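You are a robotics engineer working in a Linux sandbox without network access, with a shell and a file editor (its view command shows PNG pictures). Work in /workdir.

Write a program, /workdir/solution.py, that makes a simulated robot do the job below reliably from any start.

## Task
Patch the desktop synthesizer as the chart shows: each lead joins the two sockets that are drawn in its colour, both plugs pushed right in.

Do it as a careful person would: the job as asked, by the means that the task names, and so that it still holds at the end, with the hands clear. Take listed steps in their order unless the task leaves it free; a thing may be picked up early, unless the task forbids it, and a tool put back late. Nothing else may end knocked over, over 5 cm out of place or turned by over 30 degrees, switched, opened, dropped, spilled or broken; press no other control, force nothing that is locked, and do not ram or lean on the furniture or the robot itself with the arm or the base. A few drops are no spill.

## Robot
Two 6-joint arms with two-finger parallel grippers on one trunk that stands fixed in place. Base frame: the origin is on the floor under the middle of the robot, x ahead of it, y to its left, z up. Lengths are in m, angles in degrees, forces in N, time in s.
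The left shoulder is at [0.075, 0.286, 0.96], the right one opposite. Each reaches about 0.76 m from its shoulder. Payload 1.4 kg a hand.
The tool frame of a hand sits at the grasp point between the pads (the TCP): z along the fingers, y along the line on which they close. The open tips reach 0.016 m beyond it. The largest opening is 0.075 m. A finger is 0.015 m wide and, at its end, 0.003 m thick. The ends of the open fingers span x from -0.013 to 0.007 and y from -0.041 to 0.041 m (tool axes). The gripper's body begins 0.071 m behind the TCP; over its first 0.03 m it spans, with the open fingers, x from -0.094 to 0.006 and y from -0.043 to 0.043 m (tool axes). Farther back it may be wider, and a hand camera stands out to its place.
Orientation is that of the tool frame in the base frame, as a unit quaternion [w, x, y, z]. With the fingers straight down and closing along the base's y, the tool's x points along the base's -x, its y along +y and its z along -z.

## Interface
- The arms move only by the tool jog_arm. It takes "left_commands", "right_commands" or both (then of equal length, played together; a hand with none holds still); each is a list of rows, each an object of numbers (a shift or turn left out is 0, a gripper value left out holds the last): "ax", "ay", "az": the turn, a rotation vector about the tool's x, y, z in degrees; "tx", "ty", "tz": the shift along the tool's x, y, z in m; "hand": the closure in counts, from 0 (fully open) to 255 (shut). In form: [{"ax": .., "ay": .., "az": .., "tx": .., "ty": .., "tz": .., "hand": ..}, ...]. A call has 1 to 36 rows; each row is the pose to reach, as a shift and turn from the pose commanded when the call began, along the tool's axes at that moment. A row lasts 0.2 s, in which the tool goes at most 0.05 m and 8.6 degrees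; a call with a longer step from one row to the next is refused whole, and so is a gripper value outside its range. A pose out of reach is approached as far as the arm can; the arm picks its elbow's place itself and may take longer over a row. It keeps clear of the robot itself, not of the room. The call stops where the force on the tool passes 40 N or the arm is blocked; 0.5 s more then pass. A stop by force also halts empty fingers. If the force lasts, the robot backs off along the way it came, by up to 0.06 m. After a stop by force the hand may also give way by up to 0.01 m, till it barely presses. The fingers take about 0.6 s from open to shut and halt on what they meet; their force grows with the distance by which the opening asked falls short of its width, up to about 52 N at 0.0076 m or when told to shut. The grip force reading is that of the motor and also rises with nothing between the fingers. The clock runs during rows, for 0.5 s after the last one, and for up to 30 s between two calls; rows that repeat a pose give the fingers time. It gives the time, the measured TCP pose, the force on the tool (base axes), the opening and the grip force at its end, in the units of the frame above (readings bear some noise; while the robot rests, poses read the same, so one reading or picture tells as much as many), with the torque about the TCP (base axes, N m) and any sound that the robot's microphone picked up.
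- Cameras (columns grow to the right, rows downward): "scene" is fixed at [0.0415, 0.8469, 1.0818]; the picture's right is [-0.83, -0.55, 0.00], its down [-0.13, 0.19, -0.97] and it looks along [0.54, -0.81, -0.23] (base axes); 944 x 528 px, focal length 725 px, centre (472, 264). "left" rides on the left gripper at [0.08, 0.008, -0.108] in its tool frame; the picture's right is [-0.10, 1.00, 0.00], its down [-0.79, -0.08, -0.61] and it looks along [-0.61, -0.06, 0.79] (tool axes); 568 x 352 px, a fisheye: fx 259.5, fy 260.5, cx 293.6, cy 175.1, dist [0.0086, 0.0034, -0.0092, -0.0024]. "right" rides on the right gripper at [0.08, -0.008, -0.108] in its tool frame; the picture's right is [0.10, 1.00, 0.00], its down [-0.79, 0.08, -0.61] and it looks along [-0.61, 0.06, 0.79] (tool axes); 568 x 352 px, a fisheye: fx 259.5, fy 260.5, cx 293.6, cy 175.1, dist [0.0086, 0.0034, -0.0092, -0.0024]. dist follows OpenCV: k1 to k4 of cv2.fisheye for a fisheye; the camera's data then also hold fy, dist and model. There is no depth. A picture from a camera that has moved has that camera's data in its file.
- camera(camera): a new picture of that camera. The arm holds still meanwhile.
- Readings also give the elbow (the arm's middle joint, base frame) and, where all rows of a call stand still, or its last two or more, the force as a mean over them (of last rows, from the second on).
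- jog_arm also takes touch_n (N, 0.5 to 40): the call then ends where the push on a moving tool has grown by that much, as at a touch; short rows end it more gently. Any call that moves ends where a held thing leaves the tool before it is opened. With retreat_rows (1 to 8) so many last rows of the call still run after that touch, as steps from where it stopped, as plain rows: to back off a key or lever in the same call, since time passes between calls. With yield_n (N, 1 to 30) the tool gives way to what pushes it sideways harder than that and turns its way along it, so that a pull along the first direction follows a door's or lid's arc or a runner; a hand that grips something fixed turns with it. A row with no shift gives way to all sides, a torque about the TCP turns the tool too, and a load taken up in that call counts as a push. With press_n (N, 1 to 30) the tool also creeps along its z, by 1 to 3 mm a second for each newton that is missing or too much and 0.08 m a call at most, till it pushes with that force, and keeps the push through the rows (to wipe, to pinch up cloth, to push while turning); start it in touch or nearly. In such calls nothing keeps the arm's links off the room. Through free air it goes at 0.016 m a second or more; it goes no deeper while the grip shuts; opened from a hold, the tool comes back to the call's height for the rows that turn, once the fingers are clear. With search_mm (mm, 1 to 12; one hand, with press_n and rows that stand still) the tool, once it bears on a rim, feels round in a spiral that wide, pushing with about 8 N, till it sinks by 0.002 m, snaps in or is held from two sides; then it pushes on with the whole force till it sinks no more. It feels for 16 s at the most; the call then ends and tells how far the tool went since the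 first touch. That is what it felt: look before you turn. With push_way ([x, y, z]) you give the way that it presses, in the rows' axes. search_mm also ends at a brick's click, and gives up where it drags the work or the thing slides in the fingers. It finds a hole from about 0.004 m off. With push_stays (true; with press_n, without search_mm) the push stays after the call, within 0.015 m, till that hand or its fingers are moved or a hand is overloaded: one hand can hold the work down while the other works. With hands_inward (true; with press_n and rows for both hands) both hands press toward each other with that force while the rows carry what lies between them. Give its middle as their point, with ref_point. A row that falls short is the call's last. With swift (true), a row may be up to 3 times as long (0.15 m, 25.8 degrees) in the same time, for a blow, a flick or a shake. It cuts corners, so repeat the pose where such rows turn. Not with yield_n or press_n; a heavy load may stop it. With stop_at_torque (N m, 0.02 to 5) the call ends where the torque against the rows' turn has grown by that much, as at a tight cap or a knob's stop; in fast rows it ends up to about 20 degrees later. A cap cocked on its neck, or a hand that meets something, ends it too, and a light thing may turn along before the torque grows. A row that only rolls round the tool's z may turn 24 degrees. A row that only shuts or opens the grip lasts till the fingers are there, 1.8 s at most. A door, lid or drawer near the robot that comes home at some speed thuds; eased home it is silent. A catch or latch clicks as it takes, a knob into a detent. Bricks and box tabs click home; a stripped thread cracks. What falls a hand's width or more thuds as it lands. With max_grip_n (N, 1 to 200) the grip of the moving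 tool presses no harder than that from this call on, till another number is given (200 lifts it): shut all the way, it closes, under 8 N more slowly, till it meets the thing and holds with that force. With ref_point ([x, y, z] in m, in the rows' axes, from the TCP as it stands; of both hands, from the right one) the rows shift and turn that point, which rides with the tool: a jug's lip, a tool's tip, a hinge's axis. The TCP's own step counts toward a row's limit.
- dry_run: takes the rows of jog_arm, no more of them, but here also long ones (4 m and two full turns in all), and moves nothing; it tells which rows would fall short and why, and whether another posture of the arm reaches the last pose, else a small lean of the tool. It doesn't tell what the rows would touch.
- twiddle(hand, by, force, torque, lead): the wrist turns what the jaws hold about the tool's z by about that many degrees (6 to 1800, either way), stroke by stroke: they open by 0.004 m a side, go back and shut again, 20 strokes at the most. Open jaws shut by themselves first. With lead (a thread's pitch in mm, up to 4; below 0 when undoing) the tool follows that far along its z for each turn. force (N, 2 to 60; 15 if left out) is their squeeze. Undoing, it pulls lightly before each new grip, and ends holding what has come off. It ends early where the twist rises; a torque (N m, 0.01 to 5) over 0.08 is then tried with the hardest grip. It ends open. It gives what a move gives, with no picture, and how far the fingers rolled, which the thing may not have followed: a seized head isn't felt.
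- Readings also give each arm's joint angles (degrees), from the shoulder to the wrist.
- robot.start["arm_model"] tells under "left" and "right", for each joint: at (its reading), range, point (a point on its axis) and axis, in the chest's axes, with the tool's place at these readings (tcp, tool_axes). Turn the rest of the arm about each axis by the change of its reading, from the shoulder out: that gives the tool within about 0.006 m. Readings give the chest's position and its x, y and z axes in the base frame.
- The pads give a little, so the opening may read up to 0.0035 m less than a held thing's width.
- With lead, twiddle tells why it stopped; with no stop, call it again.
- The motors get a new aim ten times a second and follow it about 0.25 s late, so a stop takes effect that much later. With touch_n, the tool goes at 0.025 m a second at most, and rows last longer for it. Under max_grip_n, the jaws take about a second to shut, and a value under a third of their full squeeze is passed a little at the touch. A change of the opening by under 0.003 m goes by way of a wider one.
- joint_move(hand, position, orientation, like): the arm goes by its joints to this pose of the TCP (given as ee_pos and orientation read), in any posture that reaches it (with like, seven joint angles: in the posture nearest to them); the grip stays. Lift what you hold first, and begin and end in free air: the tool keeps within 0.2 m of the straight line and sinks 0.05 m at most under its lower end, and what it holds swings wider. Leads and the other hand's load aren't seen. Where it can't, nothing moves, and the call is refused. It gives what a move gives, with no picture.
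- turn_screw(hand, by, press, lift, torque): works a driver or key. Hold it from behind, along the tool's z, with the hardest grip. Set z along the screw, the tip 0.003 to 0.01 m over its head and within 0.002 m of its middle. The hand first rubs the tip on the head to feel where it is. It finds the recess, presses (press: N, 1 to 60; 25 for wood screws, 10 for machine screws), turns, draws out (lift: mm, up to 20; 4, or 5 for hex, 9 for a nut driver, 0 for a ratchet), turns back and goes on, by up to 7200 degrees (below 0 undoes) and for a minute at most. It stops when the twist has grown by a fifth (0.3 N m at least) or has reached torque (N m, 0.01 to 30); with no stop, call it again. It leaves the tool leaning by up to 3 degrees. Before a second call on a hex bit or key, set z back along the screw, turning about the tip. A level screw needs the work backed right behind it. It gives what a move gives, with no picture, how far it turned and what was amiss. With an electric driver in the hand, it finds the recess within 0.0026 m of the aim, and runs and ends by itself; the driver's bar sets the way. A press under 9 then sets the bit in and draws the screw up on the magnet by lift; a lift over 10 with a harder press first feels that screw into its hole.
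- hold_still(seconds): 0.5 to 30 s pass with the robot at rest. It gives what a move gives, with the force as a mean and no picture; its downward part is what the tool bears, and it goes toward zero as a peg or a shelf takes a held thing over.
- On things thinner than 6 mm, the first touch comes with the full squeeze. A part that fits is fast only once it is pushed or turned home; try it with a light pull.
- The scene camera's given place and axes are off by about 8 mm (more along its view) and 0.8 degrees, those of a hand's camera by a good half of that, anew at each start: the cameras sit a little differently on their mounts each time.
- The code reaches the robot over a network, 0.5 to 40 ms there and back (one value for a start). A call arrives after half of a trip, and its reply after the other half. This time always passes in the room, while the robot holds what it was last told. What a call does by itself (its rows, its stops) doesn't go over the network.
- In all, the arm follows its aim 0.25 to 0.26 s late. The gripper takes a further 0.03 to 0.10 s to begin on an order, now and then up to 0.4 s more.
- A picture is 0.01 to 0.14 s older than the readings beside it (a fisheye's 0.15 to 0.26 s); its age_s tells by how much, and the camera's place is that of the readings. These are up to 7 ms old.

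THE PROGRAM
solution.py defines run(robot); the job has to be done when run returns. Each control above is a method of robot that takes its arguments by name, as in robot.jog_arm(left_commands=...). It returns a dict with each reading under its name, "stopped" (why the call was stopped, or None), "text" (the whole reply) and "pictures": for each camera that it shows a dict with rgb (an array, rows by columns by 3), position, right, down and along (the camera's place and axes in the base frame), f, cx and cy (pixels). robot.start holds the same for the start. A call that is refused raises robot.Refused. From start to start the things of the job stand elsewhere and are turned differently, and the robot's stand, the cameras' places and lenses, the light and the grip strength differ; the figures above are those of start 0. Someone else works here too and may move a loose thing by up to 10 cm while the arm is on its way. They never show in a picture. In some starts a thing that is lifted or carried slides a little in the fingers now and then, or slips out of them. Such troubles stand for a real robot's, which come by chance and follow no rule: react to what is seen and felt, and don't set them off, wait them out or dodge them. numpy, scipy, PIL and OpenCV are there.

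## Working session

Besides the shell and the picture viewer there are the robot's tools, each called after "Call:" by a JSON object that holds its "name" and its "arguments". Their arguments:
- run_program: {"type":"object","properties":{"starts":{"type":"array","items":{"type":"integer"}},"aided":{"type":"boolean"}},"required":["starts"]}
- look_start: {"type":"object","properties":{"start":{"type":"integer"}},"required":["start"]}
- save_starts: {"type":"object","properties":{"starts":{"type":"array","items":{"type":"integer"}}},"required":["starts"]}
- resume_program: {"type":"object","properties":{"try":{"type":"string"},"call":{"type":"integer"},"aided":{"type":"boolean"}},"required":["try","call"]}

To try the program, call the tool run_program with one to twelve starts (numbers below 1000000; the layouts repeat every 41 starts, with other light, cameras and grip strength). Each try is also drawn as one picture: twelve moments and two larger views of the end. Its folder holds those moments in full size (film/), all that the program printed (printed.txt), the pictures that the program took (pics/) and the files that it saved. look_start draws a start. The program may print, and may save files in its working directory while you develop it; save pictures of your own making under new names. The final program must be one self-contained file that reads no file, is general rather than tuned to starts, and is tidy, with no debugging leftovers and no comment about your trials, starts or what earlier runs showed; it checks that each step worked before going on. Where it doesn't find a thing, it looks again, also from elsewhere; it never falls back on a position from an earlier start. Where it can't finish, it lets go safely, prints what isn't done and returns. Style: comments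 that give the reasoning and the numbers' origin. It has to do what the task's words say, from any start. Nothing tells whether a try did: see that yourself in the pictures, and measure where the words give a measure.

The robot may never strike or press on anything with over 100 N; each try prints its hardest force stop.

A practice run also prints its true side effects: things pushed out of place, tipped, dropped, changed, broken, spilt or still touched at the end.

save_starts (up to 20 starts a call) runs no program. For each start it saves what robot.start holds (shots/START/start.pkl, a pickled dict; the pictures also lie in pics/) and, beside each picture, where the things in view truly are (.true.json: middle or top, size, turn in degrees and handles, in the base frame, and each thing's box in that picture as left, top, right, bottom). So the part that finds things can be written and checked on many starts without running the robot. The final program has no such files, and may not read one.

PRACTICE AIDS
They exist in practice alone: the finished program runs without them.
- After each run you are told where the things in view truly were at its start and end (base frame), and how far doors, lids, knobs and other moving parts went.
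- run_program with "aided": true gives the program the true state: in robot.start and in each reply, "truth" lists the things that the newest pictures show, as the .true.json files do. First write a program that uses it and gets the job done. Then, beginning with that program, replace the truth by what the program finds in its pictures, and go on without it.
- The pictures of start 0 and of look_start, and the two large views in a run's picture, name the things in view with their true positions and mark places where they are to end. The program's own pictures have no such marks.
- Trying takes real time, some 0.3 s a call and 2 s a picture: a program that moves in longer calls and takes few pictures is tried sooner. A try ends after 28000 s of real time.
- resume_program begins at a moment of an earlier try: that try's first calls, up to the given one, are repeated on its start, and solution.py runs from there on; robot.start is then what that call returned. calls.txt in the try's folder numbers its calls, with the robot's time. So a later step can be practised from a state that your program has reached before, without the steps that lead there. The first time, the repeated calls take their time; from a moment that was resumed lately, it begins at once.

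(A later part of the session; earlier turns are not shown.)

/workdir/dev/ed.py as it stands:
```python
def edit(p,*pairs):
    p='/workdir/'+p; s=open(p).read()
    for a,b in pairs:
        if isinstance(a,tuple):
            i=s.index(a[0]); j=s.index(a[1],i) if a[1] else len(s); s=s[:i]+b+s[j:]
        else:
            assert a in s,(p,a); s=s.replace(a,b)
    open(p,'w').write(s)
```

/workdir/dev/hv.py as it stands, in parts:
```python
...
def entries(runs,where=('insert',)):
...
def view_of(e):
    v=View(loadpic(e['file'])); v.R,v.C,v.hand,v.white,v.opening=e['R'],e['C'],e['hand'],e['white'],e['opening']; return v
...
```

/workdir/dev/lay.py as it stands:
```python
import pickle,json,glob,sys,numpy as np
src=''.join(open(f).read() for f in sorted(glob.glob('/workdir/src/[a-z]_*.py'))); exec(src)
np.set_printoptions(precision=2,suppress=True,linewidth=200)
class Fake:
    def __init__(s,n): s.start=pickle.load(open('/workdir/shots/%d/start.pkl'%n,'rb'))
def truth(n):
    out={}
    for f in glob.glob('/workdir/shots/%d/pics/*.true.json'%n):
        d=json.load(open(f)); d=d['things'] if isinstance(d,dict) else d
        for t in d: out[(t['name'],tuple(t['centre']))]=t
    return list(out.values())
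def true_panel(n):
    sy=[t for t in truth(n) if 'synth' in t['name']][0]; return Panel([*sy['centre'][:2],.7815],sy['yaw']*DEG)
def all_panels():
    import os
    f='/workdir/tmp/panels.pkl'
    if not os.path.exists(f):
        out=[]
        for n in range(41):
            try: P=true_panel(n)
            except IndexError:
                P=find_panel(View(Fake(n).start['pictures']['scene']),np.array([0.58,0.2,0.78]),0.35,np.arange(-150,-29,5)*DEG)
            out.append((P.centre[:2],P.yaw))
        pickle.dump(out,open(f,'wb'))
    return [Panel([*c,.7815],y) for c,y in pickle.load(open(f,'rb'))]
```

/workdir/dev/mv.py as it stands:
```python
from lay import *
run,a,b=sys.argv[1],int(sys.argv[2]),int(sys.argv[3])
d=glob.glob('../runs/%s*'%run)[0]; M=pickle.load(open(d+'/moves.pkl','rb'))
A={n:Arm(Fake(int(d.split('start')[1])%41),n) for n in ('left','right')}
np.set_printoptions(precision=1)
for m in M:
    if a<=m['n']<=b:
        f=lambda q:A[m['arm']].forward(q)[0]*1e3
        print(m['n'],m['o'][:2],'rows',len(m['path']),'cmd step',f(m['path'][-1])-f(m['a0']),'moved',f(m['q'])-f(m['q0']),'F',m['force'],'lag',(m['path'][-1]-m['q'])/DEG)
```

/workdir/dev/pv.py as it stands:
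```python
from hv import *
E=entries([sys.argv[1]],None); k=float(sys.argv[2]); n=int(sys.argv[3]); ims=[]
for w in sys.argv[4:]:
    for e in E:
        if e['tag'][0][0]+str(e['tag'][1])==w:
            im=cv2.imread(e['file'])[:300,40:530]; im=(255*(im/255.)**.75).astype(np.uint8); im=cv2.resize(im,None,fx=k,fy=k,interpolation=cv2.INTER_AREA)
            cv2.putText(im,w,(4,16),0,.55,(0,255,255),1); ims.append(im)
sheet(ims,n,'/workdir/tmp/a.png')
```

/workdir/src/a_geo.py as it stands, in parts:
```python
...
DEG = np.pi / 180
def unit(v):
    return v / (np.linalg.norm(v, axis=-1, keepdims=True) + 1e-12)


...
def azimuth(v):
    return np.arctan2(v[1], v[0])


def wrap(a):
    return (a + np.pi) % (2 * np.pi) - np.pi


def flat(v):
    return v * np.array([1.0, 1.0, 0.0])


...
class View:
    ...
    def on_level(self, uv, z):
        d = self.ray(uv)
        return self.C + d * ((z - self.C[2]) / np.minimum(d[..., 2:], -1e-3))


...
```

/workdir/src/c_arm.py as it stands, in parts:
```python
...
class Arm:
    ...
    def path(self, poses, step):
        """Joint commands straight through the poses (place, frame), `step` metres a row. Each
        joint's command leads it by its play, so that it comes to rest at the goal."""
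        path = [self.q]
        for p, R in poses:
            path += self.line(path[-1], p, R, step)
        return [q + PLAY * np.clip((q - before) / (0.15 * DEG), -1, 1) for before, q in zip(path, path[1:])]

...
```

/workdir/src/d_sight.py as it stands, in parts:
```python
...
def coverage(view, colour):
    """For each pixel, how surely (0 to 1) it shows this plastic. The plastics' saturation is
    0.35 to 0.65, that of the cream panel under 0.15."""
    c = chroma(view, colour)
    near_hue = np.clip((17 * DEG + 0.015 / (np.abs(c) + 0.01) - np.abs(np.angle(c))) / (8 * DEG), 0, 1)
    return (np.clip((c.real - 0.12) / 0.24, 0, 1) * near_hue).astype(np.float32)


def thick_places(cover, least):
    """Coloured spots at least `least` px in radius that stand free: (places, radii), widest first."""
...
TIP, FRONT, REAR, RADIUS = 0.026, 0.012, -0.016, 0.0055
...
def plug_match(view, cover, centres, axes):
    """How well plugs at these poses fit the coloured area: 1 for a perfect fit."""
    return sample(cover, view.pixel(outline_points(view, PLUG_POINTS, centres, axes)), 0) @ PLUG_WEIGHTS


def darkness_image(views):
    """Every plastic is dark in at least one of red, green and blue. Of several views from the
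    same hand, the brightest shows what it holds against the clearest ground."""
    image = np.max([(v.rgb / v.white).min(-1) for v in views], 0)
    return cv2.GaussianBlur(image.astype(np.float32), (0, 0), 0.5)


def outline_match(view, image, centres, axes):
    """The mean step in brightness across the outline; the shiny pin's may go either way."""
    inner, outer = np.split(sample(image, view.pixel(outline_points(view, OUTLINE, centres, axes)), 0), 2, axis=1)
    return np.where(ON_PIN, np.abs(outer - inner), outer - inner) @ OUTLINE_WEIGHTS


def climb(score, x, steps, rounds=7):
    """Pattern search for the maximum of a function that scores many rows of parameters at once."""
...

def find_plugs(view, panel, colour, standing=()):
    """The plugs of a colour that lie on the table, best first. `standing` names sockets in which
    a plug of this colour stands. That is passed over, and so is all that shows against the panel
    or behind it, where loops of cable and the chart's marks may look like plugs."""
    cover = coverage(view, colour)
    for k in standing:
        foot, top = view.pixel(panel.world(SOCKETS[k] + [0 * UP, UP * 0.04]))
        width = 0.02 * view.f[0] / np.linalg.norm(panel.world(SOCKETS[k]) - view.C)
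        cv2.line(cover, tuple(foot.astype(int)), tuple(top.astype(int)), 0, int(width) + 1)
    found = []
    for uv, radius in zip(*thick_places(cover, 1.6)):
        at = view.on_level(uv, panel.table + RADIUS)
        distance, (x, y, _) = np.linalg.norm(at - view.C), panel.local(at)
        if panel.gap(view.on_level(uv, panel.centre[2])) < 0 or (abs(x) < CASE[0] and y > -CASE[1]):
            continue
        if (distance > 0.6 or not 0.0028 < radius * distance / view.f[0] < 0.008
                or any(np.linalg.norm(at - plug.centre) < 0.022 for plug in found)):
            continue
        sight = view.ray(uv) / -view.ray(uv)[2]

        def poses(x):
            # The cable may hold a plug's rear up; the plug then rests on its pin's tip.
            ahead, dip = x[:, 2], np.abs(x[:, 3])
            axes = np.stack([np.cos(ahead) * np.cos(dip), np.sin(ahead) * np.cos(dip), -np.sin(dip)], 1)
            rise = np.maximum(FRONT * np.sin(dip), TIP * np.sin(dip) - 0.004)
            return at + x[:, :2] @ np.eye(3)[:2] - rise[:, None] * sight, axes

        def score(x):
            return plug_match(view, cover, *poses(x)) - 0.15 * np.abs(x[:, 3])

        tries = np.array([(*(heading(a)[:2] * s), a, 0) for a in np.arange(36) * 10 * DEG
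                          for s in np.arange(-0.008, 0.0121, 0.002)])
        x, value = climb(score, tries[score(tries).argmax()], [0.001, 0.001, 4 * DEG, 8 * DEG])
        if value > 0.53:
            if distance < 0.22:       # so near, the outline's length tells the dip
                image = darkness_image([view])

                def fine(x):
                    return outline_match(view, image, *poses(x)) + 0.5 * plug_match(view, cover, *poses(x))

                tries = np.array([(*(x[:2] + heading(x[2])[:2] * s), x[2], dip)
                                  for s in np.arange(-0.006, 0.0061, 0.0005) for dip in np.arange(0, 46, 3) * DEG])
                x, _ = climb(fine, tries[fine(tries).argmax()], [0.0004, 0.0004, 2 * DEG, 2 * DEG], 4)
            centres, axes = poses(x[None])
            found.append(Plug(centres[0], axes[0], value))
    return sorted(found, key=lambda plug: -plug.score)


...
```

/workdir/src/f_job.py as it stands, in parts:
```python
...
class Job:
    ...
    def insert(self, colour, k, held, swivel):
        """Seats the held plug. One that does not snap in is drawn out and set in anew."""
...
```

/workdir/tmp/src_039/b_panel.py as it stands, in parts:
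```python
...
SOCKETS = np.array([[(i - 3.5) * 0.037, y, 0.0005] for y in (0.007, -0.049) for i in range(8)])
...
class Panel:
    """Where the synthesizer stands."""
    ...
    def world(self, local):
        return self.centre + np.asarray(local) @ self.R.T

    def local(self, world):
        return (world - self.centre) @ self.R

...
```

```bash
cd /workdir && cat > dev/zz.py <<'EOF'
import sys,pickle,glob,numpy as np
# changes in the height/tilt of seated plugs
for d in sorted(sum([glob.glob('/workdir/runs/%s*'%r) for r in sys.argv[1:]],[])):
    try: L=pickle.load(open(d+'/log.pkl','rb'))
    except Exception as e: continue
    last={}
    for e in L:
        T=e['truth']; T=T['things'] if isinstance(T,dict) else T
        for t in T or []:
            if 'patch plug' in t['name'] and .785<t['centre'][2]<.803 and t['tilt']<12:
                key=(t['name'][:3],)+tuple(np.round(t['centre'][:2],3))
                k=next((k for k in last if k[0]==key[0] and np.hypot(k[1]-key[1],k[2]-key[2])<.006),key)
                z=round(t['centre'][2]*1e4)
                if k in last and last[k][0]<=7947 and z>last[k][0]+4 and 'unplug' not in e['where']: print(d.split('/')[-1],k[0],last[k],'->',z,'n',e['n'],e['tag'],e['where'],'tilt',t['tilt'])
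                last[k]=(z,e['n'])
EOF
python3 dev/zz.py 052_start10 052_start7 052_start4 052_start34 052_start22 049 048
```

```text
048_start2 blu (7940, 701) -> 8000 n 726 ('left', 179) ['plug_in', 'insert'] tilt 1
048_start2 blu (7940, 730) -> 7960 n 732 ('left', 181) ['plug_in', 'insert'] tilt 1
048_start2 blu (7940, 786) -> 8000 n 811 ('left', 207) ['plug_in', 'insert'] tilt 1
048_start5 pur (7940, 123) -> 7950 n 133 ('left', 27) ['plug_in', 'tip_up'] tilt 0
048_start5 red (7940, 215) -> 7970 n 217 ('left', 52) ['plug_in', 'insert'] tilt 0
049_start11 blu (7940, 760) -> 7950 n 763 ('left', 171) ['plug_in', 'insert'] tilt 1
049_start25 red (7940, 249) -> 8010 n 279 ('left', 73) ['plug_in', 'insert'] tilt 4
052_start10 red (7940, 106) -> 8010 n 132 ('left', 37) ['plug_in', 'insert'] tilt 1
052_start10 blu (7940, 571) -> 7960 n 574 ('left', 148) ['plug_in', 'insert'] tilt 2
052_start22 yel (7940, 649) -> 7950 n 657 ('left', 175) ['plug_in', 'insert'] tilt 1
052_start22 yel (7940, 856) -> 7950 n 869 ('right', 8) ['plug_in', 'overview'] tilt 1
```

```bash
cd /workdir && awk '/^#554 /,/^#575 /' runs/052_start10/printed.txt | cut -c1-150; cd dev; python3 pv.py 052_start10 0.9 3 l142 l146 l147 l148 l157 l182; python3 mv.py 052_start10 566 575; python3 - <<'EOF'
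import pickle,glob
L=pickle.load(open(glob.glob('/workdir/runs/052_start10')[0]+'/log.pkl','rb'))
last=None
for e in L:
    if e['n']<565: continue
    T=e['truth']; T=T['things'] if isinstance(T,dict) else T
    for t in T:
        if 'blue patch plug' in t['name'] and abs(t['centre'][0]-.399)<.006:
            s=(t['centre'],t['tilt'])
            if s!=last: print(e['n'],e['tag'],e['where'],s)
            last=s
EOF
```

```text
#554  insert blue 13  0.00
#556      l141 33/36 73/80 h9 blu [-3.4 -0.7 21.7] tilt 2 lean 25 z 864 @ins
#558      l142 33/36 65/73 h7 blu [-3.6 -0.1 22. ] tilt 1 lean 24 z 837 @ins
      held [-2.6 -0.4 23.1] [24.8 -0.4] score 0.55
#561      l143 30/34 59/69 h6 blu [-2.7 -0.  21.2] tilt 1 lean 24 z 818 @ins
#563      l144 29/33 57/65 h6 blu [-2.9 -0.8 21.6] tilt 1 lean 24 z 808 @ins
      touch [ 0.3 13.  -1.5] tip [ 9.3 -0.5 44.6]
#565      l145 31/34 58/67 h7 blu [-2.1 -0.9 21.8] tilt 1 lean 25 z 812 @ins
      hover [-1.1  0.3  4.5] goal [0. 0. 0.]
#567      l146 29/32 54/58 h5 blu [-3.1 -0.  21.3] tilt 2 lean 25 z 803 @ins
      landed [-0.1 -0.5 -5.4]
   |#569 heard: snap
      pushed 14 0 True [ 0.8  1.  18.4]
#571      l147 29/32 47/54 h5 blu [-2.5 -0.1 21.6] tilt 3 lean 25 z 794 @ins
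      depth [ -0.3  -1.  -13.9] fingers 13.0
#574      l148 34/36 74/80 h8  @ins
#575 plug_in yellow
566 ['pressing'] rows 25 cmd step [-19.   -3.3 -16.1] moved [-1.2 -1.  -9.6] F [0.9 0.2 4.3] lag [-0.2  1.2  0.7  3.1  0.2 -0.1]
568 ['pressing', 'max_grip_n'] rows 2 cmd step [0. 0. 0.] moved [ 0.2 -0.4  0.2] F [0.8 0.4 2.8] lag [-0.3  1.2  0.8  3.1  0.1 -0.2]
569 ['pressing'] rows 26 cmd step [-57.2 -11.4 -34.9] moved [ -4.3  -1.2 -10.1] F [ 0.8  1.  18.4] lag [-0.   4.7  3.7  8.   0.3 -0.2]
570 ['pressing'] rows 3 cmd step [67.1 10.8 31.8] moved [3.8 1.8 1.7] F [ 0.2 -0.9  3.4] lag [ 0.1  0.6  0.5  1.5 -0.   0.1]
572 ['pressing', 'max_grip_n'] rows 2 cmd step [0. 0. 0.] moved [-2.1 -0.5 -1. ] F [ 0.9 -0.7  0.6] lag [0.2 0.5 0.4 1.2 0.2 0.2]
573 [] rows 10 cmd step [-14.2   1.4 115.3] moved [-24.5  -1.9 105.5] F [-0.9 -1.5 -1.9] lag [-0.2 -0.3 -0.6  0.5 -0.3 -0.3]
565 ('left', 145) ['plug_in', 'insert'] ([0.399, 0.362, 0.812], 1)
567 ('left', 146) ['plug_in', 'insert'] ([0.399, 0.362, 0.803], 2)
571 ('left', 147) ['plug_in', 'insert'] ([0.398, 0.362, 0.794], 3)
574 ('left', 148) ['plug_in', 'insert'] ([0.399, 0.362, 0.796], 2)
682 ('left', 176) ['plug_in', 'insert'] ([0.399, 0.362, 0.797], 2)
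684 ('left', 177) ['plug_in', 'insert'] ([0.399, 0.362, 0.797], 1)
686 ('left', 178) ['plug_in', 'insert'] ([0.4, 0.362, 0.797], 1)
696 ('left', 182) ['plug_in', 'insert'] ([0.4, 0.362, 0.797], 2)
699 ('left', 183) ['plug_in', 'insert'] ([0.399, 0.362, 0.797], 1)
```

View /workdir/tmp/a.png

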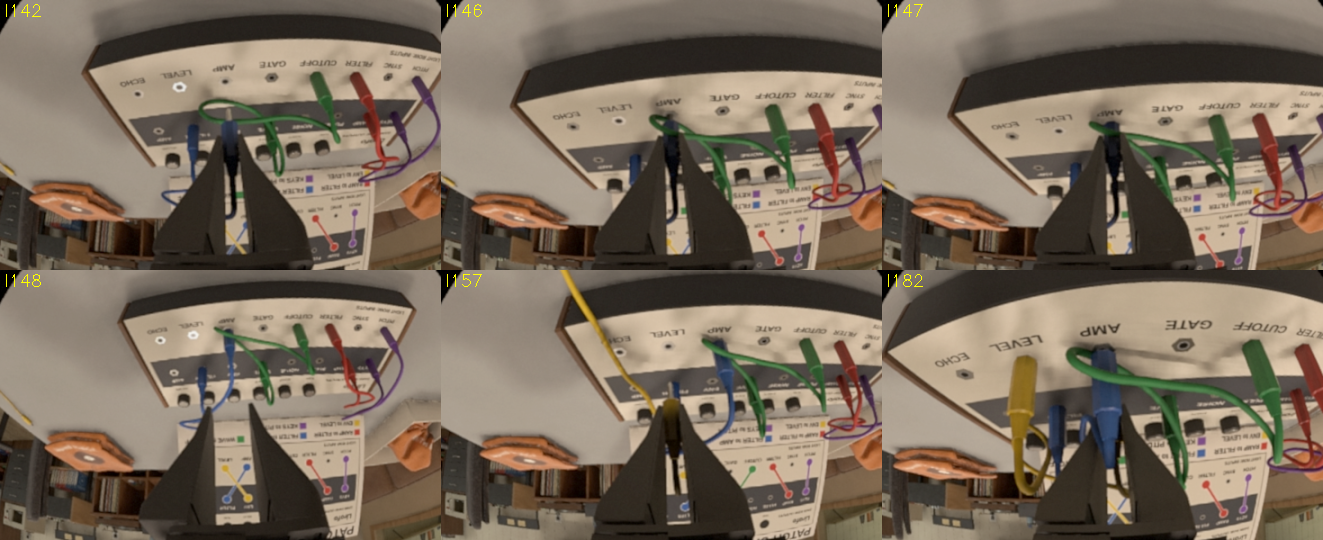

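```bash
cd /workdir && cat > dev/sy.py <<'EOF'
import sys,pickle,glob,numpy as np
for d in sorted(sum([glob.glob('/workdir/runs/%s*'%r) for r in sys.argv[1:]],[])):
    try: L=pickle.load(open(d+'/log.pkl','rb'))
    except Exception: continue
    last=lp=None; pn=0
    for e in L:
        T=e['truth']; T=T['things'] if isinstance(T,dict) else T
        for t in T or []:
            if 'synth' in t['name']:
                s=np.r_[t['centre'][:2],t['yaw']/200]
                if last is None or np.abs(s-last).max()>.0035: print(d.split('/')[-1],'n',pn,'-',e['n'],e['tag'],e['where'][-2:],t['centre'][:2],t['yaw']); last=s
                pn=e['n']
        p=np.r_[e['panel'][0],np.degrees(e['panel'][1])]
        if lp is None or np.abs(p-lp).max()>1e-4: print('        est n',e['n'],p.round(3)); lp=p
EOF
python3 dev/sy.py 052 049 048
```

```text
048_start2 n 0 - 22 ('right', 5) ['overview'] [0.558, 0.255] -86.0
        est n 22 [  0.56    0.27    0.782 -85.601]
048_start5 n 0 - 18 ('right', 4) ['overview'] [0.427, 0.277] -109.0
        est n 18 [   0.433    0.286    0.786 -108.903]
049_start1 n 0 - 20 ('right', 5) ['overview'] [0.396, 0.298] -68.0
        est n 20 [  0.41    0.303   0.787 -67.411]
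049_start11 n 0 - 22 ('right', 5) ['overview'] [0.554, 0.209] -81.0
        est n 22 [  0.565   0.207   0.799 -81.736]
049_start11 n 401 - 411 ('left', 90) ['plug_in', 'tip_up'] [0.554, 0.209] -82.0
049_start12 n 0 - 20 ('right', 4) ['overview'] [0.455, 0.43] -103.0
        est n 20 [   0.45     0.435    0.791 -102.729]
049_start25 n 0 - 22 ('right', 5) ['overview'] [0.558, 0.304] -67.0
        est n 22 [  0.566   0.299   0.776 -67.714]
        est n 220 [  0.603   0.301   0.776 -67.994]
        est n 232 [  0.562   0.297   0.776 -67.906]
        est n 373 [  0.577   0.29    0.776 -67.603]
        est n 491 [  0.566   0.296   0.776 -68.1  ]
        est n 640 [  0.579   0.296   0.776 -67.87 ]
        est n 695 [  0.567   0.294   0.776 -66.212]
052_start10 n 0 - 20 ('right', 4) ['overview'] [0.442, 0.421] -85.0
        est n 20 [  0.449   0.422   0.778 -84.107]
052_start22 n 0 - 20 ('right', 4) ['overview'] [0.48, 0.411] -90.0
        est n 20 [  0.482   0.398   0.784 -90.103]
052_start22 n 160 - 173 ('left', 43) ['plug_in', 'overview'] [0.48, 0.411] -91.0
052_start22 n 686 - 700 ('right', 6) ['plug_in', 'overview'] [0.507, 0.375] -76.0
        est n 718 [  0.51    0.361   0.784 -75.93 ]
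052_start22 n 734 - 743 ('left', 198) ['plug_in', 'insert'] [0.491, 0.37] -82.0
        est n 743 [  0.495   0.356   0.784 -81.611]
052_start22 n 771 - 785 ('right', 7) ['plug_in', 'overview'] [0.495, 0.365] -80.0
052_start22 n 906 - 923 ('right', 11) ['plug_in', 'overview'] [0.498, 0.357] -78.0
052_start25 n 0 - 22 ('right', 5) ['overview'] [0.558, 0.304] -67.0
        est n 22 [  0.566   0.299   0.776 -67.714]
052_start25 n 240 - 256 ('left', 63) ['plug_in', 'insert'] [0.543, 0.305] -61.0
        est n 256 [  0.551   0.299   0.776 -61.975]
052_start25 n 303 - 318 ('left', 84) ['plug_in', 'insert'] [0.543, 0.305] -62.0
052_start25 n 1672 - 1689 ('left', 506) ['plug_in', 'overview'] [0.546, 0.307] -64.0
052_start34 n 0 - 22 ('right', 5) ['overview'] [0.532, 0.292] -114.0
        est n 22 [   0.526    0.287    0.775 -114.767]
052_start4 n 0 - 22 ('right', 5) ['overview'] [0.558, 0.303] -101.0
        est n 22 [   0.541    0.311    0.79  -101.154]
052_start4 n 100 - 110 ('left', 27) ['plug_in', 'tip_up'] [0.557, 0.303] -100.0
052_start4 n 624 - 634 ('left', 144) ['plug_in', 'tip_up'] [0.557, 0.303] -101.0
052_start7 n 0 - 22 ('right', 5) ['overview'] [0.569, 0.305] -72.0
        est n 22 [  0.575   0.3     0.786 -72.09 ]
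```

```bash
cd /workdir && for a in "052_start4 366 381" "049_start12 455 470" "052_start22 152 168" "052_start7 32 53"; do set -- $a; echo == $1; awk -v a=$2 -v b=$3 '{n=$1; sub(/\|?#/,"",n); if (n+0>=a && n+0<=b) print}' runs/$1/printed.txt | cut -c1-130; done; cd dev; python3 mv.py 052_start4 368 380;  python3 pv.py 052_start4 0.9 3 l87 l88 l89; cp ../tmp/a.png ../tmp/b.png; python3 pv.py 052_start10 0.9 3 l21 l22 l24; python3 -c "
import cv2,numpy as np
a=cv2.imread('../tmp/a.png');b=cv2.imread('../tmp/b.png');cv2.imwrite('../tmp/a.png',np.vstack([b,a]))"
```

```text
== 052_start4
#369  tip_up green 1.00
#371      l88 16/18 5/5 h0 gre [10.3 -0.3  7.5] tilt 69 lean 21 z 828 @tip
#373      l89 16/18 7/7 h0 gre [11.3 -0.7  7.4] tilt 68 lean 22 z 782 @tip
   |#379 stopped in row 4 (left hand): the held thing left the tool; the commanded pose is now the measured one
#381 !! tip_up: the left hand does not hold the green plug
#381 !! plug_in: the left hand does not hold the green plug
#381 put_down left green
== 049_start12
#458  tip_up green 1.00
#460      l109 17/18 3/4 h0 gre [10.   0.   6.2] tilt 52 lean 20 z 830 @tip
#462      l110 17/18 6/6 h0 gre [9.6 0.1 6.6] tilt 51 lean 21 z 784 @tip
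   |#468 stopped in row 4 (left hand): the held thing left the tool; the commanded pose is now the measured one
#470 !! tip_up: the left hand does not hold the green plug
#470 !! plug_in: the left hand does not hold the green plug
#470 put_down left green
== 052_start22
#152      l40 - pur [21.   4.1 13.9] tilt 90 lean 24 z 745 @pic
#156  tip_up purple 1
#158      l41 18/18 4/4 h0 pur [14.9 -1.3  7. ] tilt 94 lean 22 z 827 @tip
#160      l42 18/18 8/8 h1 pur [16.  -1.   7.4] tilt 94 lean 22 z 780 @tip
   |#167 stopped in row 4 (left hand): the held thing left the tool; the commanded pose is now the measured one
#168 !! tip_up: the left hand does not hold the purple plug
#168 !! plug_in: the left hand does not hold the purple plug
#168 put_down left purple
== 052_start7
#33      l8 - red [15.   3.3 23.9] tilt 90 lean 17 z 745 @pic
#37  tip_up red 1
#39      l9 18/18 1/1 h0 red [9.7 2.  9. ] tilt 99 lean 23 z 830 @tip
#41      l10 18/18 7/7 h1 red [ 9.5  1.7 10.2] tilt 99 lean 23 z 781 @tip
#51      l11 18/18 8/8 h1 red [-4.3  1.5 13.4] tilt 131 lean 13 z 794 @tip
#53      l12 18/18 3/3 h0 red [-3.8  1.  14.5] tilt 122 lean 23 z 823 @tip
#53 !! tip_up: the red plug has not turned upright
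#53 !! plug_in: the red plug has not turned upright
#53 put_down left red
368 ['pressing', 'max_grip_n'] rows 2 cmd step [0. 0. 0.] moved [ 0.2 -0.2  0.1] F [ 2.3 -0.1  4.6] lag [ 0.1  0.9  0.7 -1.1 -0.1 -0.4]
369 [] rows 3 cmd step [ 6.6 -0.2 55.5] moved [-4.3 -0.7 39.5] F [-0.9 -0.4 -1.7] lag [ 0.2 -0.3 -1.7  1.1  0.   0.1]
370 [] rows 17 cmd step [  50.8 -245.3   26.6] moved [  58.1 -240.5   41.1] F [0.6 0.2 2.5] lag [ 0.2  1.5 -0.7  0.1 -1.3 -0.3]
372 [] rows 3 cmd step [ -3.   -7.9 -45.5] moved [ -0.7  -8.7 -45.8] F [0.3 0.7 1. ] lag [ 0.2  0.7  0.5 -0.4 -0.9 -0.3]
374 [] rows 2 cmd step [  3.1  10.8 -15.2] moved [  2.4   6.8 -16.3] F [-0.2 -0.8  1.6] lag [-0.3  0.2  1.1 -0.8 -0.9 -0.1]
375 ['pressing', 'max_grip_n'] rows 2 cmd step [0. 0. 0.] moved [ 0.  -0.8 -0.5] F [ 1.4 -0.4  1.2] lag [-0.4  0.3  0.8 -0.4 -0.7 -0.4]
376 ['pressing'] rows 4 cmd step [ 4.9 21.5  2.6] moved [ 1.1  9.4 -2.3] F [ 1.3 -2.5  0.4] lag [-0.9 -0.5  0.8  0.4  2.2 -0.5]
377 ['pressing'] rows 4 cmd step [ 1.8 17.9  5. ] moved [-0.6  2.   0.8] F [ 0.  -5.9 -0.6] lag [-1.6 -0.6  0.1  2.3  5.9  0. ]
378 ['pressing'] rows 4 cmd step [ 2.  15.2  9.2] moved [ 0.8 21.2  9.5] F [-4.3 -2.8 -1.8] lag [-1.  -0.1 -0.2  1.5  5.7  0.4]
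379 ['pressing'] rows 4 cmd step [-1.4 15.5 -0.2] moved [ 3.1 -2.8  2.1] F [ 1.4 -1.3 -0.3] lag [-1.8  0.5  0.7  2.5  8.8  0.5]
380 ['pressing'] rows 4 cmd step [-2.2 45.7 -1.3] moved [-0.4  5.5  0.7] F [-4.7 -6.6  2.3] lag [-2.1  1.9 -0.4  3.5  7.2  0.5]
```

View /workdir/tmp/a.png

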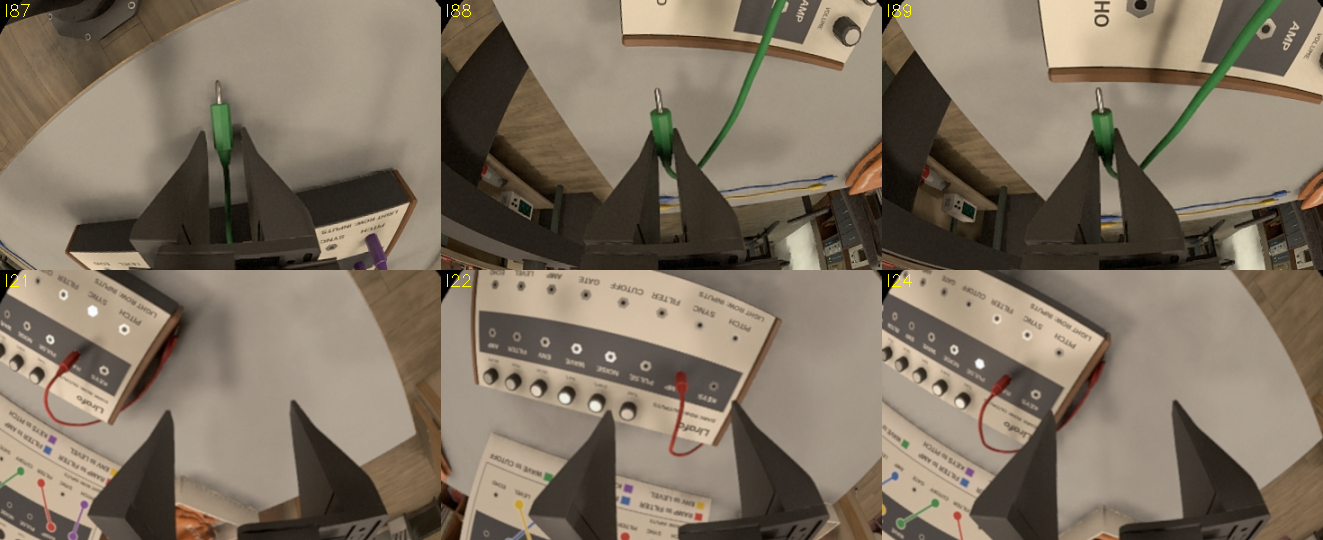

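```bash
cd /workdir/dev && head -12 lay.py && cat > t_miss.py <<'EOF'
from hv import *
import lay
E=entries(['052_start22'],('pick',))
src=open('/workdir/src/d_sight.py').read().replace('if value > 0.53:','print("  cand",uv,round(radius,1),round(value,2),(x[2:]/DEG).round())\n        if value > 0.53:')
g=dict(globals()); exec(src,g)
for e in E:
    if e['tag'] in [('left',k) for k in (92,93,97,102)]:
        v=view_of(e); print(e['tag']); 
        cov=coverage(v,'green'); print(thick_places(cov,1.6))
        g['find_plugs'](v,Panel(*e['panel']),'green',[4])
        if e['tag'][1]==93:
            a=cv2.resize(v.rgb[60:200,230:340,::-1],None,fx=4,fy=4); b=cv2.resize((cov[60:200,230:340]*255).astype(np.uint8),None,fx=4,fy=4)
            cv2.imwrite('../tmp/a.png',np.hstack([a,cv2.cvtColor(b,cv2.COLOR_GRAY2BGR)]))
EOF
python3 t_miss.py
```

```text
import pickle,json,glob,sys,numpy as np
src=''.join(open(f).read() for f in sorted(glob.glob('/workdir/src/[a-z]_*.py'))); exec(src)
np.set_printoptions(precision=2,suppress=True,linewidth=200)
class Fake:
    def __init__(s,n): s.start=pickle.load(open('/workdir/shots/%d/start.pkl'%n,'rb'))
def truth(n):
    out={}
    for f in glob.glob('/workdir/shots/%d/pics/*.true.json'%n):
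        d=json.load(open(f)); d=d['things'] if isinstance(d,dict) else d
        for t in d: out[(t['name'],tuple(t['centre']))]=t
    return list(out.values())
def true_panel(n):
('left', 92)
(array([[295., 121.],
       [303., 230.],
       [304., 241.],
       [303., 223.],
       [304., 249.]]), array([8.54, 3.31, 3.11, 2.81, 2.6 ], dtype=float32))
  cand [295. 121.] 8.5 0.82 [183.   0.]
('left', 93)
(array([[287., 131.],
       [289., 149.],
       [300., 132.],
       [302., 144.],
       [304., 261.],
       [302., 249.],
       [303., 249.]]), array([3.9 , 3.9 , 3.01, 3.  , 2.79, 2.7 , 2.7 ], dtype=float32))
('left', 97)
(array([[298., 127.],
       [287., 128.],
       [290., 154.],
       [303., 251.],
       [302., 143.],
       [303., 246.],
       [303., 261.]]), array([4.52, 4.36, 4.24, 2.8 , 2.78, 2.78, 2.68], dtype=float32))
('left', 102)
(array([[289., 128.],
       [301., 125.],
       [302., 133.],
       [303., 143.],
       [304., 143.],
       [304., 252.],
       [304., 261.],
       [303., 230.]]), array([4.45, 3.31, 3.  , 2.65, 2.65, 2.6 , 2.58, 1.85], dtype=float32))
```

View /workdir/tmp/a.png

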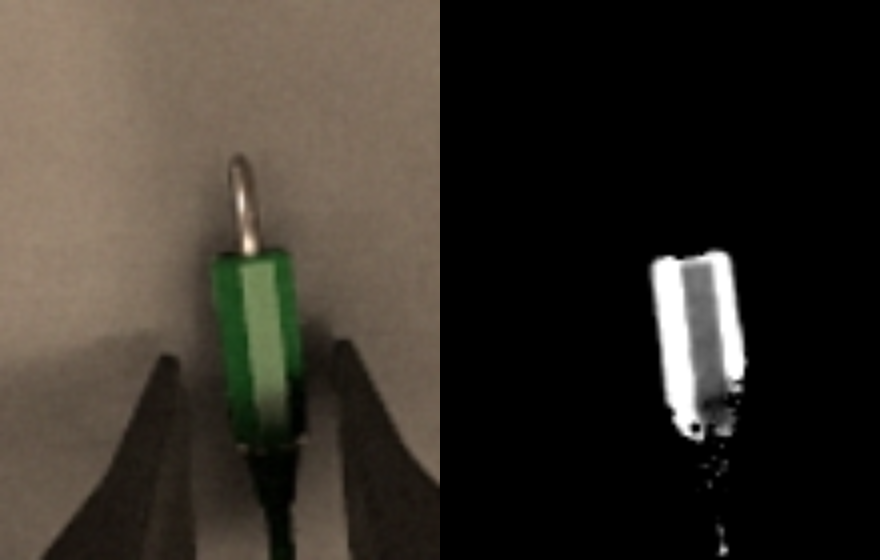

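```bash
cd /workdir && cat > tmp/e1.py <<'EOF'
import sys; sys.path.insert(0,'/workdir/dev')
from ed import edit
edit('src/d_sight.py',
("""    cover = coverage(view, colour)
    for k in standing:
""","""    # A gleam may take the colour from one facet of the body, which is 4 mm wide.
    facet = 2 * int(0.002 * view.f[0] / np.linalg.norm(view.on_level(view.c, panel.table) - view.C) + 0.5) + 1
    cover = cv2.morphologyEx(coverage(view, colour), cv2.MORPH_CLOSE, cv2.getStructuringElement(cv2.MORPH_ELLIPSE, (facet, facet)))
    for k in standing:
"""))
EOF
cp src/d_sight.py tmp/d_old.py; python3 tmp/e1.py; cd dev; cat > t_cmp.py <<'EOF'
from hv import *
from multiprocessing import Pool
E=[e for e in entries(['052','049'],('pick',)) if e['near']]
g=dict(globals()); exec(open('/workdir/tmp/d_old.py').read(),g)
def f(i):
    e=E[i]; v=view_of(e); col=e['near'][1]['name'].split()[0]; out=[]
    st=[k for k,c in e['seated'].items() if c==col]
    for fn in (g['find_plugs'],find_plugs):
        P=fn(v,Panel(*e['panel']),col,st)
        if not P: out.append(None); continue
        p=min(P,key=lambda p:np.linalg.norm(p.centre-e['near'][2]))
        out.append((p.centre,azimuth(p.axis)/DEG,np.arcsin(-p.axis[2])/DEG,p.score,len(P)))
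    return out
with Pool(2) as p: R=p.map(f,range(len(E)))
print(len(E),'missing old',sum(r[0] is None for r in R),'new',sum(r[1] is None for r in R))
for e,r in zip(E,R):
    a,b=r
    if a is None or b is None: print(e['run'],e['tag'],a and round(a[3],2),b and (round(b[3],2),round(b[2]),90-e['near'][1]['tilt']))
    elif np.linalg.norm(a[0]-b[0])>.0025 or abs(wrap((a[1]-b[1])*DEG))>4*DEG or a[4]!=b[4]: print(e['run'],e['tag'],(b[0]-a[0])*1e3,np.round(a[1:],2),np.round(b[1:],2),90-e['near'][1]['tilt'])
S=np.array([[a[3],b[3]] for a,b in R if a and b]); print(np.percentile(S,[0,1,5,50],axis=0))
EOF
time python3 t_cmp.py
```

```text
520 missing old 29 new 22
052_start22 ('left', 93) None (0.74, 18, 19)
052_start22 ('left', 97) None (0.74, 18, 19)
052_start22 ('left', 100) [-2.33  0.27  4.12] [-177.19    0.      0.84    1.  ] [-174.29   18.2     0.87    1.  ] 19
052_start22 ('left', 102) None (0.74, 16, 19)
052_start22 ('left', 106) None (0.8, 18, 19)
052_start22 ('left', 110) None (0.8, 16, 19)
052_start22 ('left', 113) [ 2.45 -0.02 -4.35] [-174.33   19.11    0.88    1.  ] [-177.63    0.77    0.91    1.  ] 19
052_start22 ('left', 114) None (0.7, 38, 19)
052_start22 ('left', 118) None (0.74, 18, 19)
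052_start22 ('left', 212) [-0.12  0.01  0.1 ] [-176.86   13.23    0.88    3.  ] [-176.79   13.71    0.88    4.  ] 3
052_start22 ('left', 214) [0.08 0.   0.  ] [-177.26    9.2     0.91    3.  ] [-177.13    9.2     0.91    2.  ] 4
052_start22 ('left', 238) [ 21.68 -13.07  -7.53] [143.9   28.91   0.78   2.  ] [-24.77   4.99   0.8    3.  ] -16
052_start22 ('left', 239) [ 0.09  0.04 -0.06] [-24.71   0.29   0.81   1.  ] [-24.55   0.     0.8    2.  ] -16
052_start25 ('left', 266) [0. 0. 0.] [-143.48   19.2     0.98    2.  ] [-143.48   19.2     0.98    1.  ] 12
052_start34 ('left', 24) [ 1.63 -0.74 -4.2 ] [159.95  30.32   0.91   1.  ] [159.73  20.09   0.88   1.  ] 20
052_start34 ('left', 149) [ 17.03 -13.36  -8.83] [142.49  29.57   0.95   1.  ] [-38.8    0.     0.65   1.  ] 20
052_start4 ('left', 141) [0.01 0.07 0.04] [-167.89   10.37    0.98    2.  ] [-167.91   10.57    0.98    1.  ] 0
052_start4 ('left', 155) [-0.01 -0.05 -0.16] [142.7   34.2    0.92   2.  ] [142.74  33.77   0.92   1.  ] 23
052_start7 ('left', 157) [-0.03 -0.11  0.17] [-160.76   19.16    0.98    2.  ] [-160.58   19.55    0.98    1.  ] 16
052_start7 ('left', 158) [-0.18  0.02  0.33] [-160.     16.8     0.95    2.  ] [-160.13   17.57    0.95    1.  ] 16
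049_start1 ('left', 54) None None
049_start1 ('left', 56) None None
049_start1 ('left', 57) None None
049_start1 ('left', 58) None None
049_start1 ('left', 59) None None
049_start1 ('left', 60) None None
049_start1 ('left', 61) None None
049_start1 ('left', 62) None None
049_start1 ('left', 63) None None
049_start11 ('right', 11) [0.01 0.05 0.  ] [-132.67    0.      0.96    1.  ] [-132.71    0.      0.96    2.  ] 0
049_start12 ('left', 12) [ 0.56 -1.58 -9.64] [100.13  31.71   0.78   1.  ] [-78.43   0.12   0.82   1.  ] 0
049_start12 ('left', 38) [ 0.9  -0.33 -3.07] [165.1   22.48   1.     1.  ] [164.48  13.86   1.     1.  ] 19
049_start12 ('left', 108) [ 1.48 -0.25 -2.48] [166.35  16.57   0.94   1.  ] [163.31   4.51   0.94   1.  ] 18
049_start12 ('left', 146) None None
049_start12 ('left', 148) [-1.83  2.95  0.  ] [-173.3    0.     0.6    1. ] [-178.69    0.      0.61    1.  ] 90
049_start12 ('left', 149) None None
049_start12 ('left', 150) None None
049_start12 ('left', 151) None None
049_start12 ('left', 154) None None
049_start12 ('left', 155) None None
049_start12 ('left', 158) None None
049_start12 ('left', 159) None None
049_start12 ('left', 162) None None
049_start25 ('left', 55) None None
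049_start25 ('left', 93) [-5.68 -0.67  8.78] [-127.31   23.41    0.64    1.  ] [-112.81   47.31    0.8     2.  ] 0
049_start25 ('left', 98) [ 0.44  0.21 -0.4 ] [-115.34   44.6     0.83    2.  ] [-116.42   43.38    0.83    1.  ] 0
049_start25 ('left', 163) [ 13.87   4.19 -16.63] [-109.59   52.52    0.73    1.  ] [-139.08    0.      0.6     1.  ] 0
049_start25 ('left', 169) None None
049_start25 ('left', 170) None None
049_start25 ('left', 171) None None
049_start25 ('left', 180) [ 4.54  2.53 -5.17] [-126.58   27.81    0.84    1.  ] [-130.92   14.29    0.84    1.  ] 0
[[0.53 0.53]
 [0.57 0.57]
 [0.74 0.74]
 [0.98 0.98]]
real	0m49.509s
user	1m24.142s
sys	0m2.845s
```

```bash
cd /workdir && cat > tmp/e1.py <<'EOF'
import sys; sys.path.insert(0,'/workdir/dev')
from ed import edit
edit('src/d_sight.py',
("""    cover = cv2.morphologyEx(coverage(view, colour), cv2.MORPH_CLOSE, cv2.getStructuringElement(cv2.MORPH_ELLIPSE, (facet, facet)))
""","""    disc = cv2.getStructuringElement(cv2.MORPH_ELLIPSE, (facet, facet))
    cover = cv2.morphologyEx(coverage(view, colour), cv2.MORPH_CLOSE, disc)
"""),
("any(np.linalg.norm(at - plug.centre) < 0.022 for plug in found)","any(np.linalg.norm(at - plug.centre) < 0.022 and plug.score > 0.85 for plug in found)"),
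("for s in np.arange(-0.008, 0.0121, 0.002)])","for s in np.arange(-0.01, 0.0161, 0.002)])"),
("""    return sorted(found, key=lambda plug: -plug.score)
""","""    found.sort(key=lambda plug: -plug.score)
    return [plug for i, plug in enumerate(found)
            if all(np.linalg.norm(flat(plug.centre - better.centre)) > 0.022 for better in found[:i])]
"""))
EOF
python3 tmp/e1.py; cd dev; python3 t_cmp.py | grep -v "None None" | grep -v 049_start25 | cut -c1-150 | awk '{print}' | tail -22
cat > t_h.py <<'EOF'
from hv import *
from multiprocessing import Pool
E=entries(['052','049','048'],None)
def plugs(e):
    T=e['truth']; T=T['things'] if isinstance(T,dict) else T
    sy=[t for t in T if 'synth' in t['name']]
    if not sy: return {}
    TP=Panel([*sy[0]['centre'][:2],.7815],sy[0]['yaw']*DEG); out={}
    for t in T:
        if 'patch plug' in t['name'] and t['centre'][2]<.805 and t['tilt']<15:
            d=np.linalg.norm((SOCKETS-TP.local(np.array(t['centre'])))[:,:2],axis=1)
            if d.min()<.006: out[int(d.argmin())]=(t['name'].split()[0],t['centre'][2])
    return out
J=[]
for a,e in zip(E,E[1:]):
    if e['where'] and e['where'][-1]=='insert' and e['opening']>.016 and a['opening']<.016:
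        new=[k for k in e['seated'] if k not in a['seated']]
        if new and new[0] in plugs(e): J.append((e,new[0],*plugs(e)[new[0]]))
if __name__=='__main__':
    def f(i):
        e,k,col,z=J[i]; v=view_of(e); P=Panel(*e['panel']); cover=coverage(v,col); im=darkness_image([v])
        def poses(x): 
            ax=unit(np.c_[x[:,3:5],-np.ones(len(x))])@P.R.T
            return P.world(SOCKETS[k]+x[:,:3])-ax*FRONT, ax
        out=[]
        for w in (0,1,3):
            def sc(x): return w*outline_match(v,im,*poses(x))+plug_match(v,cover,*poses(x))-.01*((x[:,:2]/.0005)**2).sum(1)-.01*((x[:,3:]/.03)**2).sum(1)
            tr=np.array([(0,0,h,0,0) for h in np.arange(-.003,.008,.0005)])
            x,s=climb(sc,tr[sc(tr).argmax()],[.0003,.0003,.0005,.01,.01],4); out+= [x[2]*1e3,s]
        return out
    with Pool(2) as p: R=np.array(p.map(f,range(len(J))))
    Z=np.array([j[3]*1e3-794 for j in J]); print(len(J),(R[:,::2]-Z[:,None]).mean(0),(R[:,::2]-Z[:,None]).std(0))
    for j,r,z in zip(J,R,Z):
        if z>.5 or abs(r[2]-np.median(R[:,2]))>1: print(j[0]['run'],j[0]['tag'],j[1],j[2],z,r)
EOF
python3 t_h.py
```

```text
052_start22 ('left', 239) [ 0.09  0.04 -0.06] [-24.71   0.29   0.81   1.  ] [-24.55   0.     0.8    2.  ] -16
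052_start25 ('left', 266) [0. 0. 0.] [-143.48   19.2     0.98    2.  ] [-143.48   19.2     0.98    1.  ] 12
052_start34 ('left', 24) [ 1.63 -0.74 -4.2 ] [159.95  30.32   0.91   1.  ] [159.73  20.09   0.88   1.  ] 20
052_start4 ('left', 141) [0.01 0.07 0.04] [-167.89   10.37    0.98    2.  ] [-167.91   10.57    0.98    1.  ] 0
052_start4 ('left', 155) [-0.01 -0.05 -0.16] [142.7   34.2    0.92   2.  ] [142.74  33.77   0.92   1.  ] 23
052_start7 ('left', 125) [-0.06 -0.03  0.13] [-158.91   30.      0.99    2.  ] [-158.64   30.34    0.99    1.  ] 27
052_start7 ('left', 157) [-0.03 -0.11  0.17] [-160.76   19.16    0.98    2.  ] [-160.58   19.55    0.98    1.  ] 16
052_start7 ('left', 158) [-0.18  0.02  0.33] [-160.     16.8     0.95    2.  ] [-160.13   17.57    0.95    1.  ] 16
049_start1 ('left', 109) [ 0.06 -0.11  0.04] [-144.85    4.      0.97    3.  ] [-144.42    4.2     0.97    2.  ] 0
049_start11 ('right', 11) [0.01 0.05 0.  ] [-132.67    0.      0.96    1.  ] [-132.71    0.      0.96    2.  ] 0
049_start12 ('left', 8) [-0.26 -2.24 -0.11] [101.72   0.54   0.8    1.  ] [-78.34   0.     0.83   1.  ] 0
049_start12 ('left', 12) [ 0.74 -1.57 -9.67] [100.13  31.71   0.78   1.  ] [-77.97   0.     0.83   1.  ] 0
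049_start12 ('left', 16) [ 0.47 -0.41 -7.61] [99.64 26.52  0.8   1.  ] [-77.02   0.     0.81   1.  ] 0
049_start12 ('left', 38) [ 0.9  -0.33 -3.07] [165.1   22.48   1.     1.  ] [164.48  13.86   1.     1.  ] 19
049_start12 ('left', 108) [ 1.48 -0.25 -2.48] [166.35  16.57   0.94   1.  ] [163.31   4.51   0.94   1.  ] 18
049_start12 ('left', 148) [-1.83  2.95  0.  ] [-173.3    0.     0.6    1. ] [-178.69    0.      0.61    1.  ] 90
049_start12 ('left', 164) [ 1.14 -2.89  0.  ] [-174.19    0.      0.56    1.  ] [-169.49    0.      0.58    1.  ] 90
049_start12 ('left', 209) [-0.2  -0.    0.11] [161.48  52.4    0.89   2.  ] [161.84  52.81   0.88   1.  ] 42
[[0.53 0.53]
 [0.57 0.58]
 [0.74 0.75]
 [0.98 0.98]]
135 [-0.53 -0.14  0.19] [1.96 1.38 0.87]
052_start10 ('left', 148) 1 red 0.0 [-2.7   0.35 -1.91  0.5  -1.23  0.82]
052_start34 ('left', 68) 1 red 0.0 [1.61 0.76 1.68 0.99 1.98 1.45]
052_start7 ('left', 138) 1 red 0.0 [-1.23  0.54 -1.    0.82 -0.8   1.41]
049_start11 ('left', 68) 0 purple 0.0 [2.68 0.32 1.92 0.46 0.39 0.83]
049_start11 ('left', 83) 0 purple 0.0 [-1.71  0.64 -1.26  0.75 -0.32  1.05]
049_start12 ('left', 52) 0 purple 0.0 [-6.08  0.41  1.18  0.55  1.38  1.03]
049_start12 ('left', 104) 0 purple 0.0 [-7.03  0.58 -6.74  0.64 -0.5   0.82]
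049_start12 ('left', 142) 0 purple 0.0 [-6.92  0.55 -7.03  0.6  -4.11  0.74]
049_start25 ('left', 51) 0 purple 0.0 [-5.59  0.55 -3.59  0.64  0.6   1.03]
049_start25 ('left', 75) 0 purple 0.0 [-5.9   0.54 -0.94  0.61 -0.71  1.1 ]
049_start25 ('left', 91) 0 purple 0.0 [-1.8   0.41 -1.68  0.58 -3.    0.97]
049_start25 ('left', 124) 0 purple 0.0 [-2.    0.54 -2.    0.63 -1.88  0.83]
049_start25 ('left', 140) 0 purple 0.0 [-2.49  0.76 -2.11  0.84 -2.    1.01]
048_start2 ('left', 129) 0 purple 0.0 [-6.74  0.62 -6.27  0.67 -4.18  0.79]
048_start2 ('left', 146) 0 purple 0.0 [-6.2   0.62 -6.24  0.67  0.18  0.83]
048_start2 ('left', 210) 0 purple 0.0 [-2.3   0.56 -1.88  0.65 -1.9   0.85]
048_start5 ('left', 37) 0 purple 1.0 [3.62 0.31 2.14 0.49 2.68 0.85]
048_start5 ('left', 61) 0 purple 1.0 [2.12 0.67 2.12 0.87 2.59 1.31]
048_start5 ('left', 78) 0 purple 1.0 [0.5  0.73 0.5  0.88 1.38 1.21]
048_start5 ('left', 94) 0 purple 1.0 [0.18 0.82 0.39 0.88 0.32 0.99]
048_start5 ('left', 111) 0 purple 1.0 [1.   0.54 0.7  0.69 0.77 0.97]
048_start5 ('left', 128) 0 purple 1.0 [4.27 0.24 4.11 0.31 1.07 0.48]
048_start5 ('left', 145) 0 purple 1.0 [3.93 0.27 3.88 0.35 3.18 0.53]
048_start5 ('left', 161) 0 purple 1.0 [-6.35  0.27  1.23  0.36  1.36  0.65]
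048_start5 ('left', 178) 0 purple 1.0 [2.68 0.23 1.11 0.36 1.25 0.62]
```

```bash
cd /workdir/dev && sed -i "s/new=\[k for k in e\['seated'\] if k not in a\['seated'\]\]/new=list(e['seated'])[-1:]/" t_h.py && python3 t_h.py; python3 pv.py 049_start12 0.9 3 l8 l12 l16; cp ../tmp/a.png ../tmp/b.png; python3 pv.py 052_start22 0.9 3 l238 l239 r4;  python3 -c "
import cv2,numpy as np
a=cv2.imread('../tmp/a.png');b=cv2.imread('../tmp/b.png');cv2.imwrite('../tmp/a.png',np.vstack([b,a]))"
```

```text
135 [1.18 0.57 0.34] [1.92 1.43 0.8 ]
052_start10 ('left', 86) 8 purple 0.0 [4.41 0.57 2.92 0.59 1.07 0.83]
052_start10 ('left', 148) 13 blue 2.0 [5.39 0.5  5.38 0.56 2.49 0.83]
052_start10 ('left', 183) 5 yellow 0.0 [ 1.89  0.54 11.85  0.67 -0.88  0.75]
052_start22 ('left', 149) 13 blue 0.0 [2.11 0.83 1.5  0.98 0.2  1.4 ]
052_start25 ('left', 248) 13 blue 0.0 [2.82 0.8  2.   0.88 1.27 1.1 ]
052_start34 ('left', 130) 13 blue 0.0 [2.63 0.73 2.61 0.82 0.52 1.11]
052_start4 ('left', 52) 0 purple 0.0 [1.61 0.9  1.43 1.29 1.43 2.08]
052_start4 ('left', 68) 8 purple 0.0 [3.89 0.62 2.7  0.65 0.19 1.01]
052_start4 ('left', 83) 4 green 0.0 [1.23 0.83 1.42 1.1  1.6  1.67]
052_start4 ('left', 138) 13 blue 0.0 [1.89 0.85 1.5  1.08 1.   1.58]
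049_start11 ('left', 37) 8 purple 0.0 [3.73 0.57 2.07 0.65 0.5  0.92]
049_start11 ('left', 99) 11 green 0.0 [3.88 0.55 2.38 0.62 0.3  0.98]
049_start11 ('left', 171) 13 blue 1.0 [5.09 0.59 1.89 0.61 1.57 0.75]
049_start12 ('left', 52) 8 purple 0.0 [4.42 0.5  3.14 0.55 1.71 0.74]
049_start12 ('left', 89) 10 red 0.0 [1.12 0.89 1.31 1.07 1.18 1.44]
049_start12 ('left', 126) 11 green 0.0 [4.69 0.56 3.22 0.66 2.32 0.98]
049_start12 ('left', 182) 6 blue 0.0 [3.82 0.55 1.7  0.73 1.99 1.15]
049_start12 ('left', 200) 13 blue 0.0 [3.42 0.66 3.11 0.77 1.94 1.06]
049_start12 ('left', 224) 5 yellow 0.0 [-0.89  0.46 -1.07  0.53 -1.38  0.72]
048_start2 ('left', 38) 8 purple 0.0 [4.88 0.55 4.61 0.57 0.11 0.74]
048_start2 ('left', 54) 1 red 0.0 [2.88 0.85 2.82 0.99 2.82 1.28]
048_start2 ('left', 71) 10 red 0.0 [1.7  0.95 1.44 1.08 1.79 1.33]
048_start2 ('left', 105) 11 green 0.0 [5.11 0.42 1.38 0.51 1.12 0.76]
048_start2 ('left', 190) 6 blue 0.0 [ 7.11  0.56 -0.73  0.71 -0.46  1.06]
048_start2 ('left', 227) 13 blue 0.0 [3.27 0.69 2.5  0.76 1.7  0.97]
048_start5 ('left', 37) 8 purple 0.0 [4.11 0.55 2.79 0.61 1.21 0.83]
048_start5 ('left', 78) 10 red 1.0 [1.69 0.88 1.73 1.04 1.3  1.45]
048_start5 ('left', 111) 11 green 0.0 [3.5  0.46 2.2  0.6  1.43 0.99]
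048_start5 ('left', 145) 5 yellow 0.0 [-0.8   0.7  -0.8   0.77 -0.68  0.95]
048_start5 ('left', 178) 13 blue 0.0 [3.23 0.77 2.   0.86 1.43 1.1 ]
```

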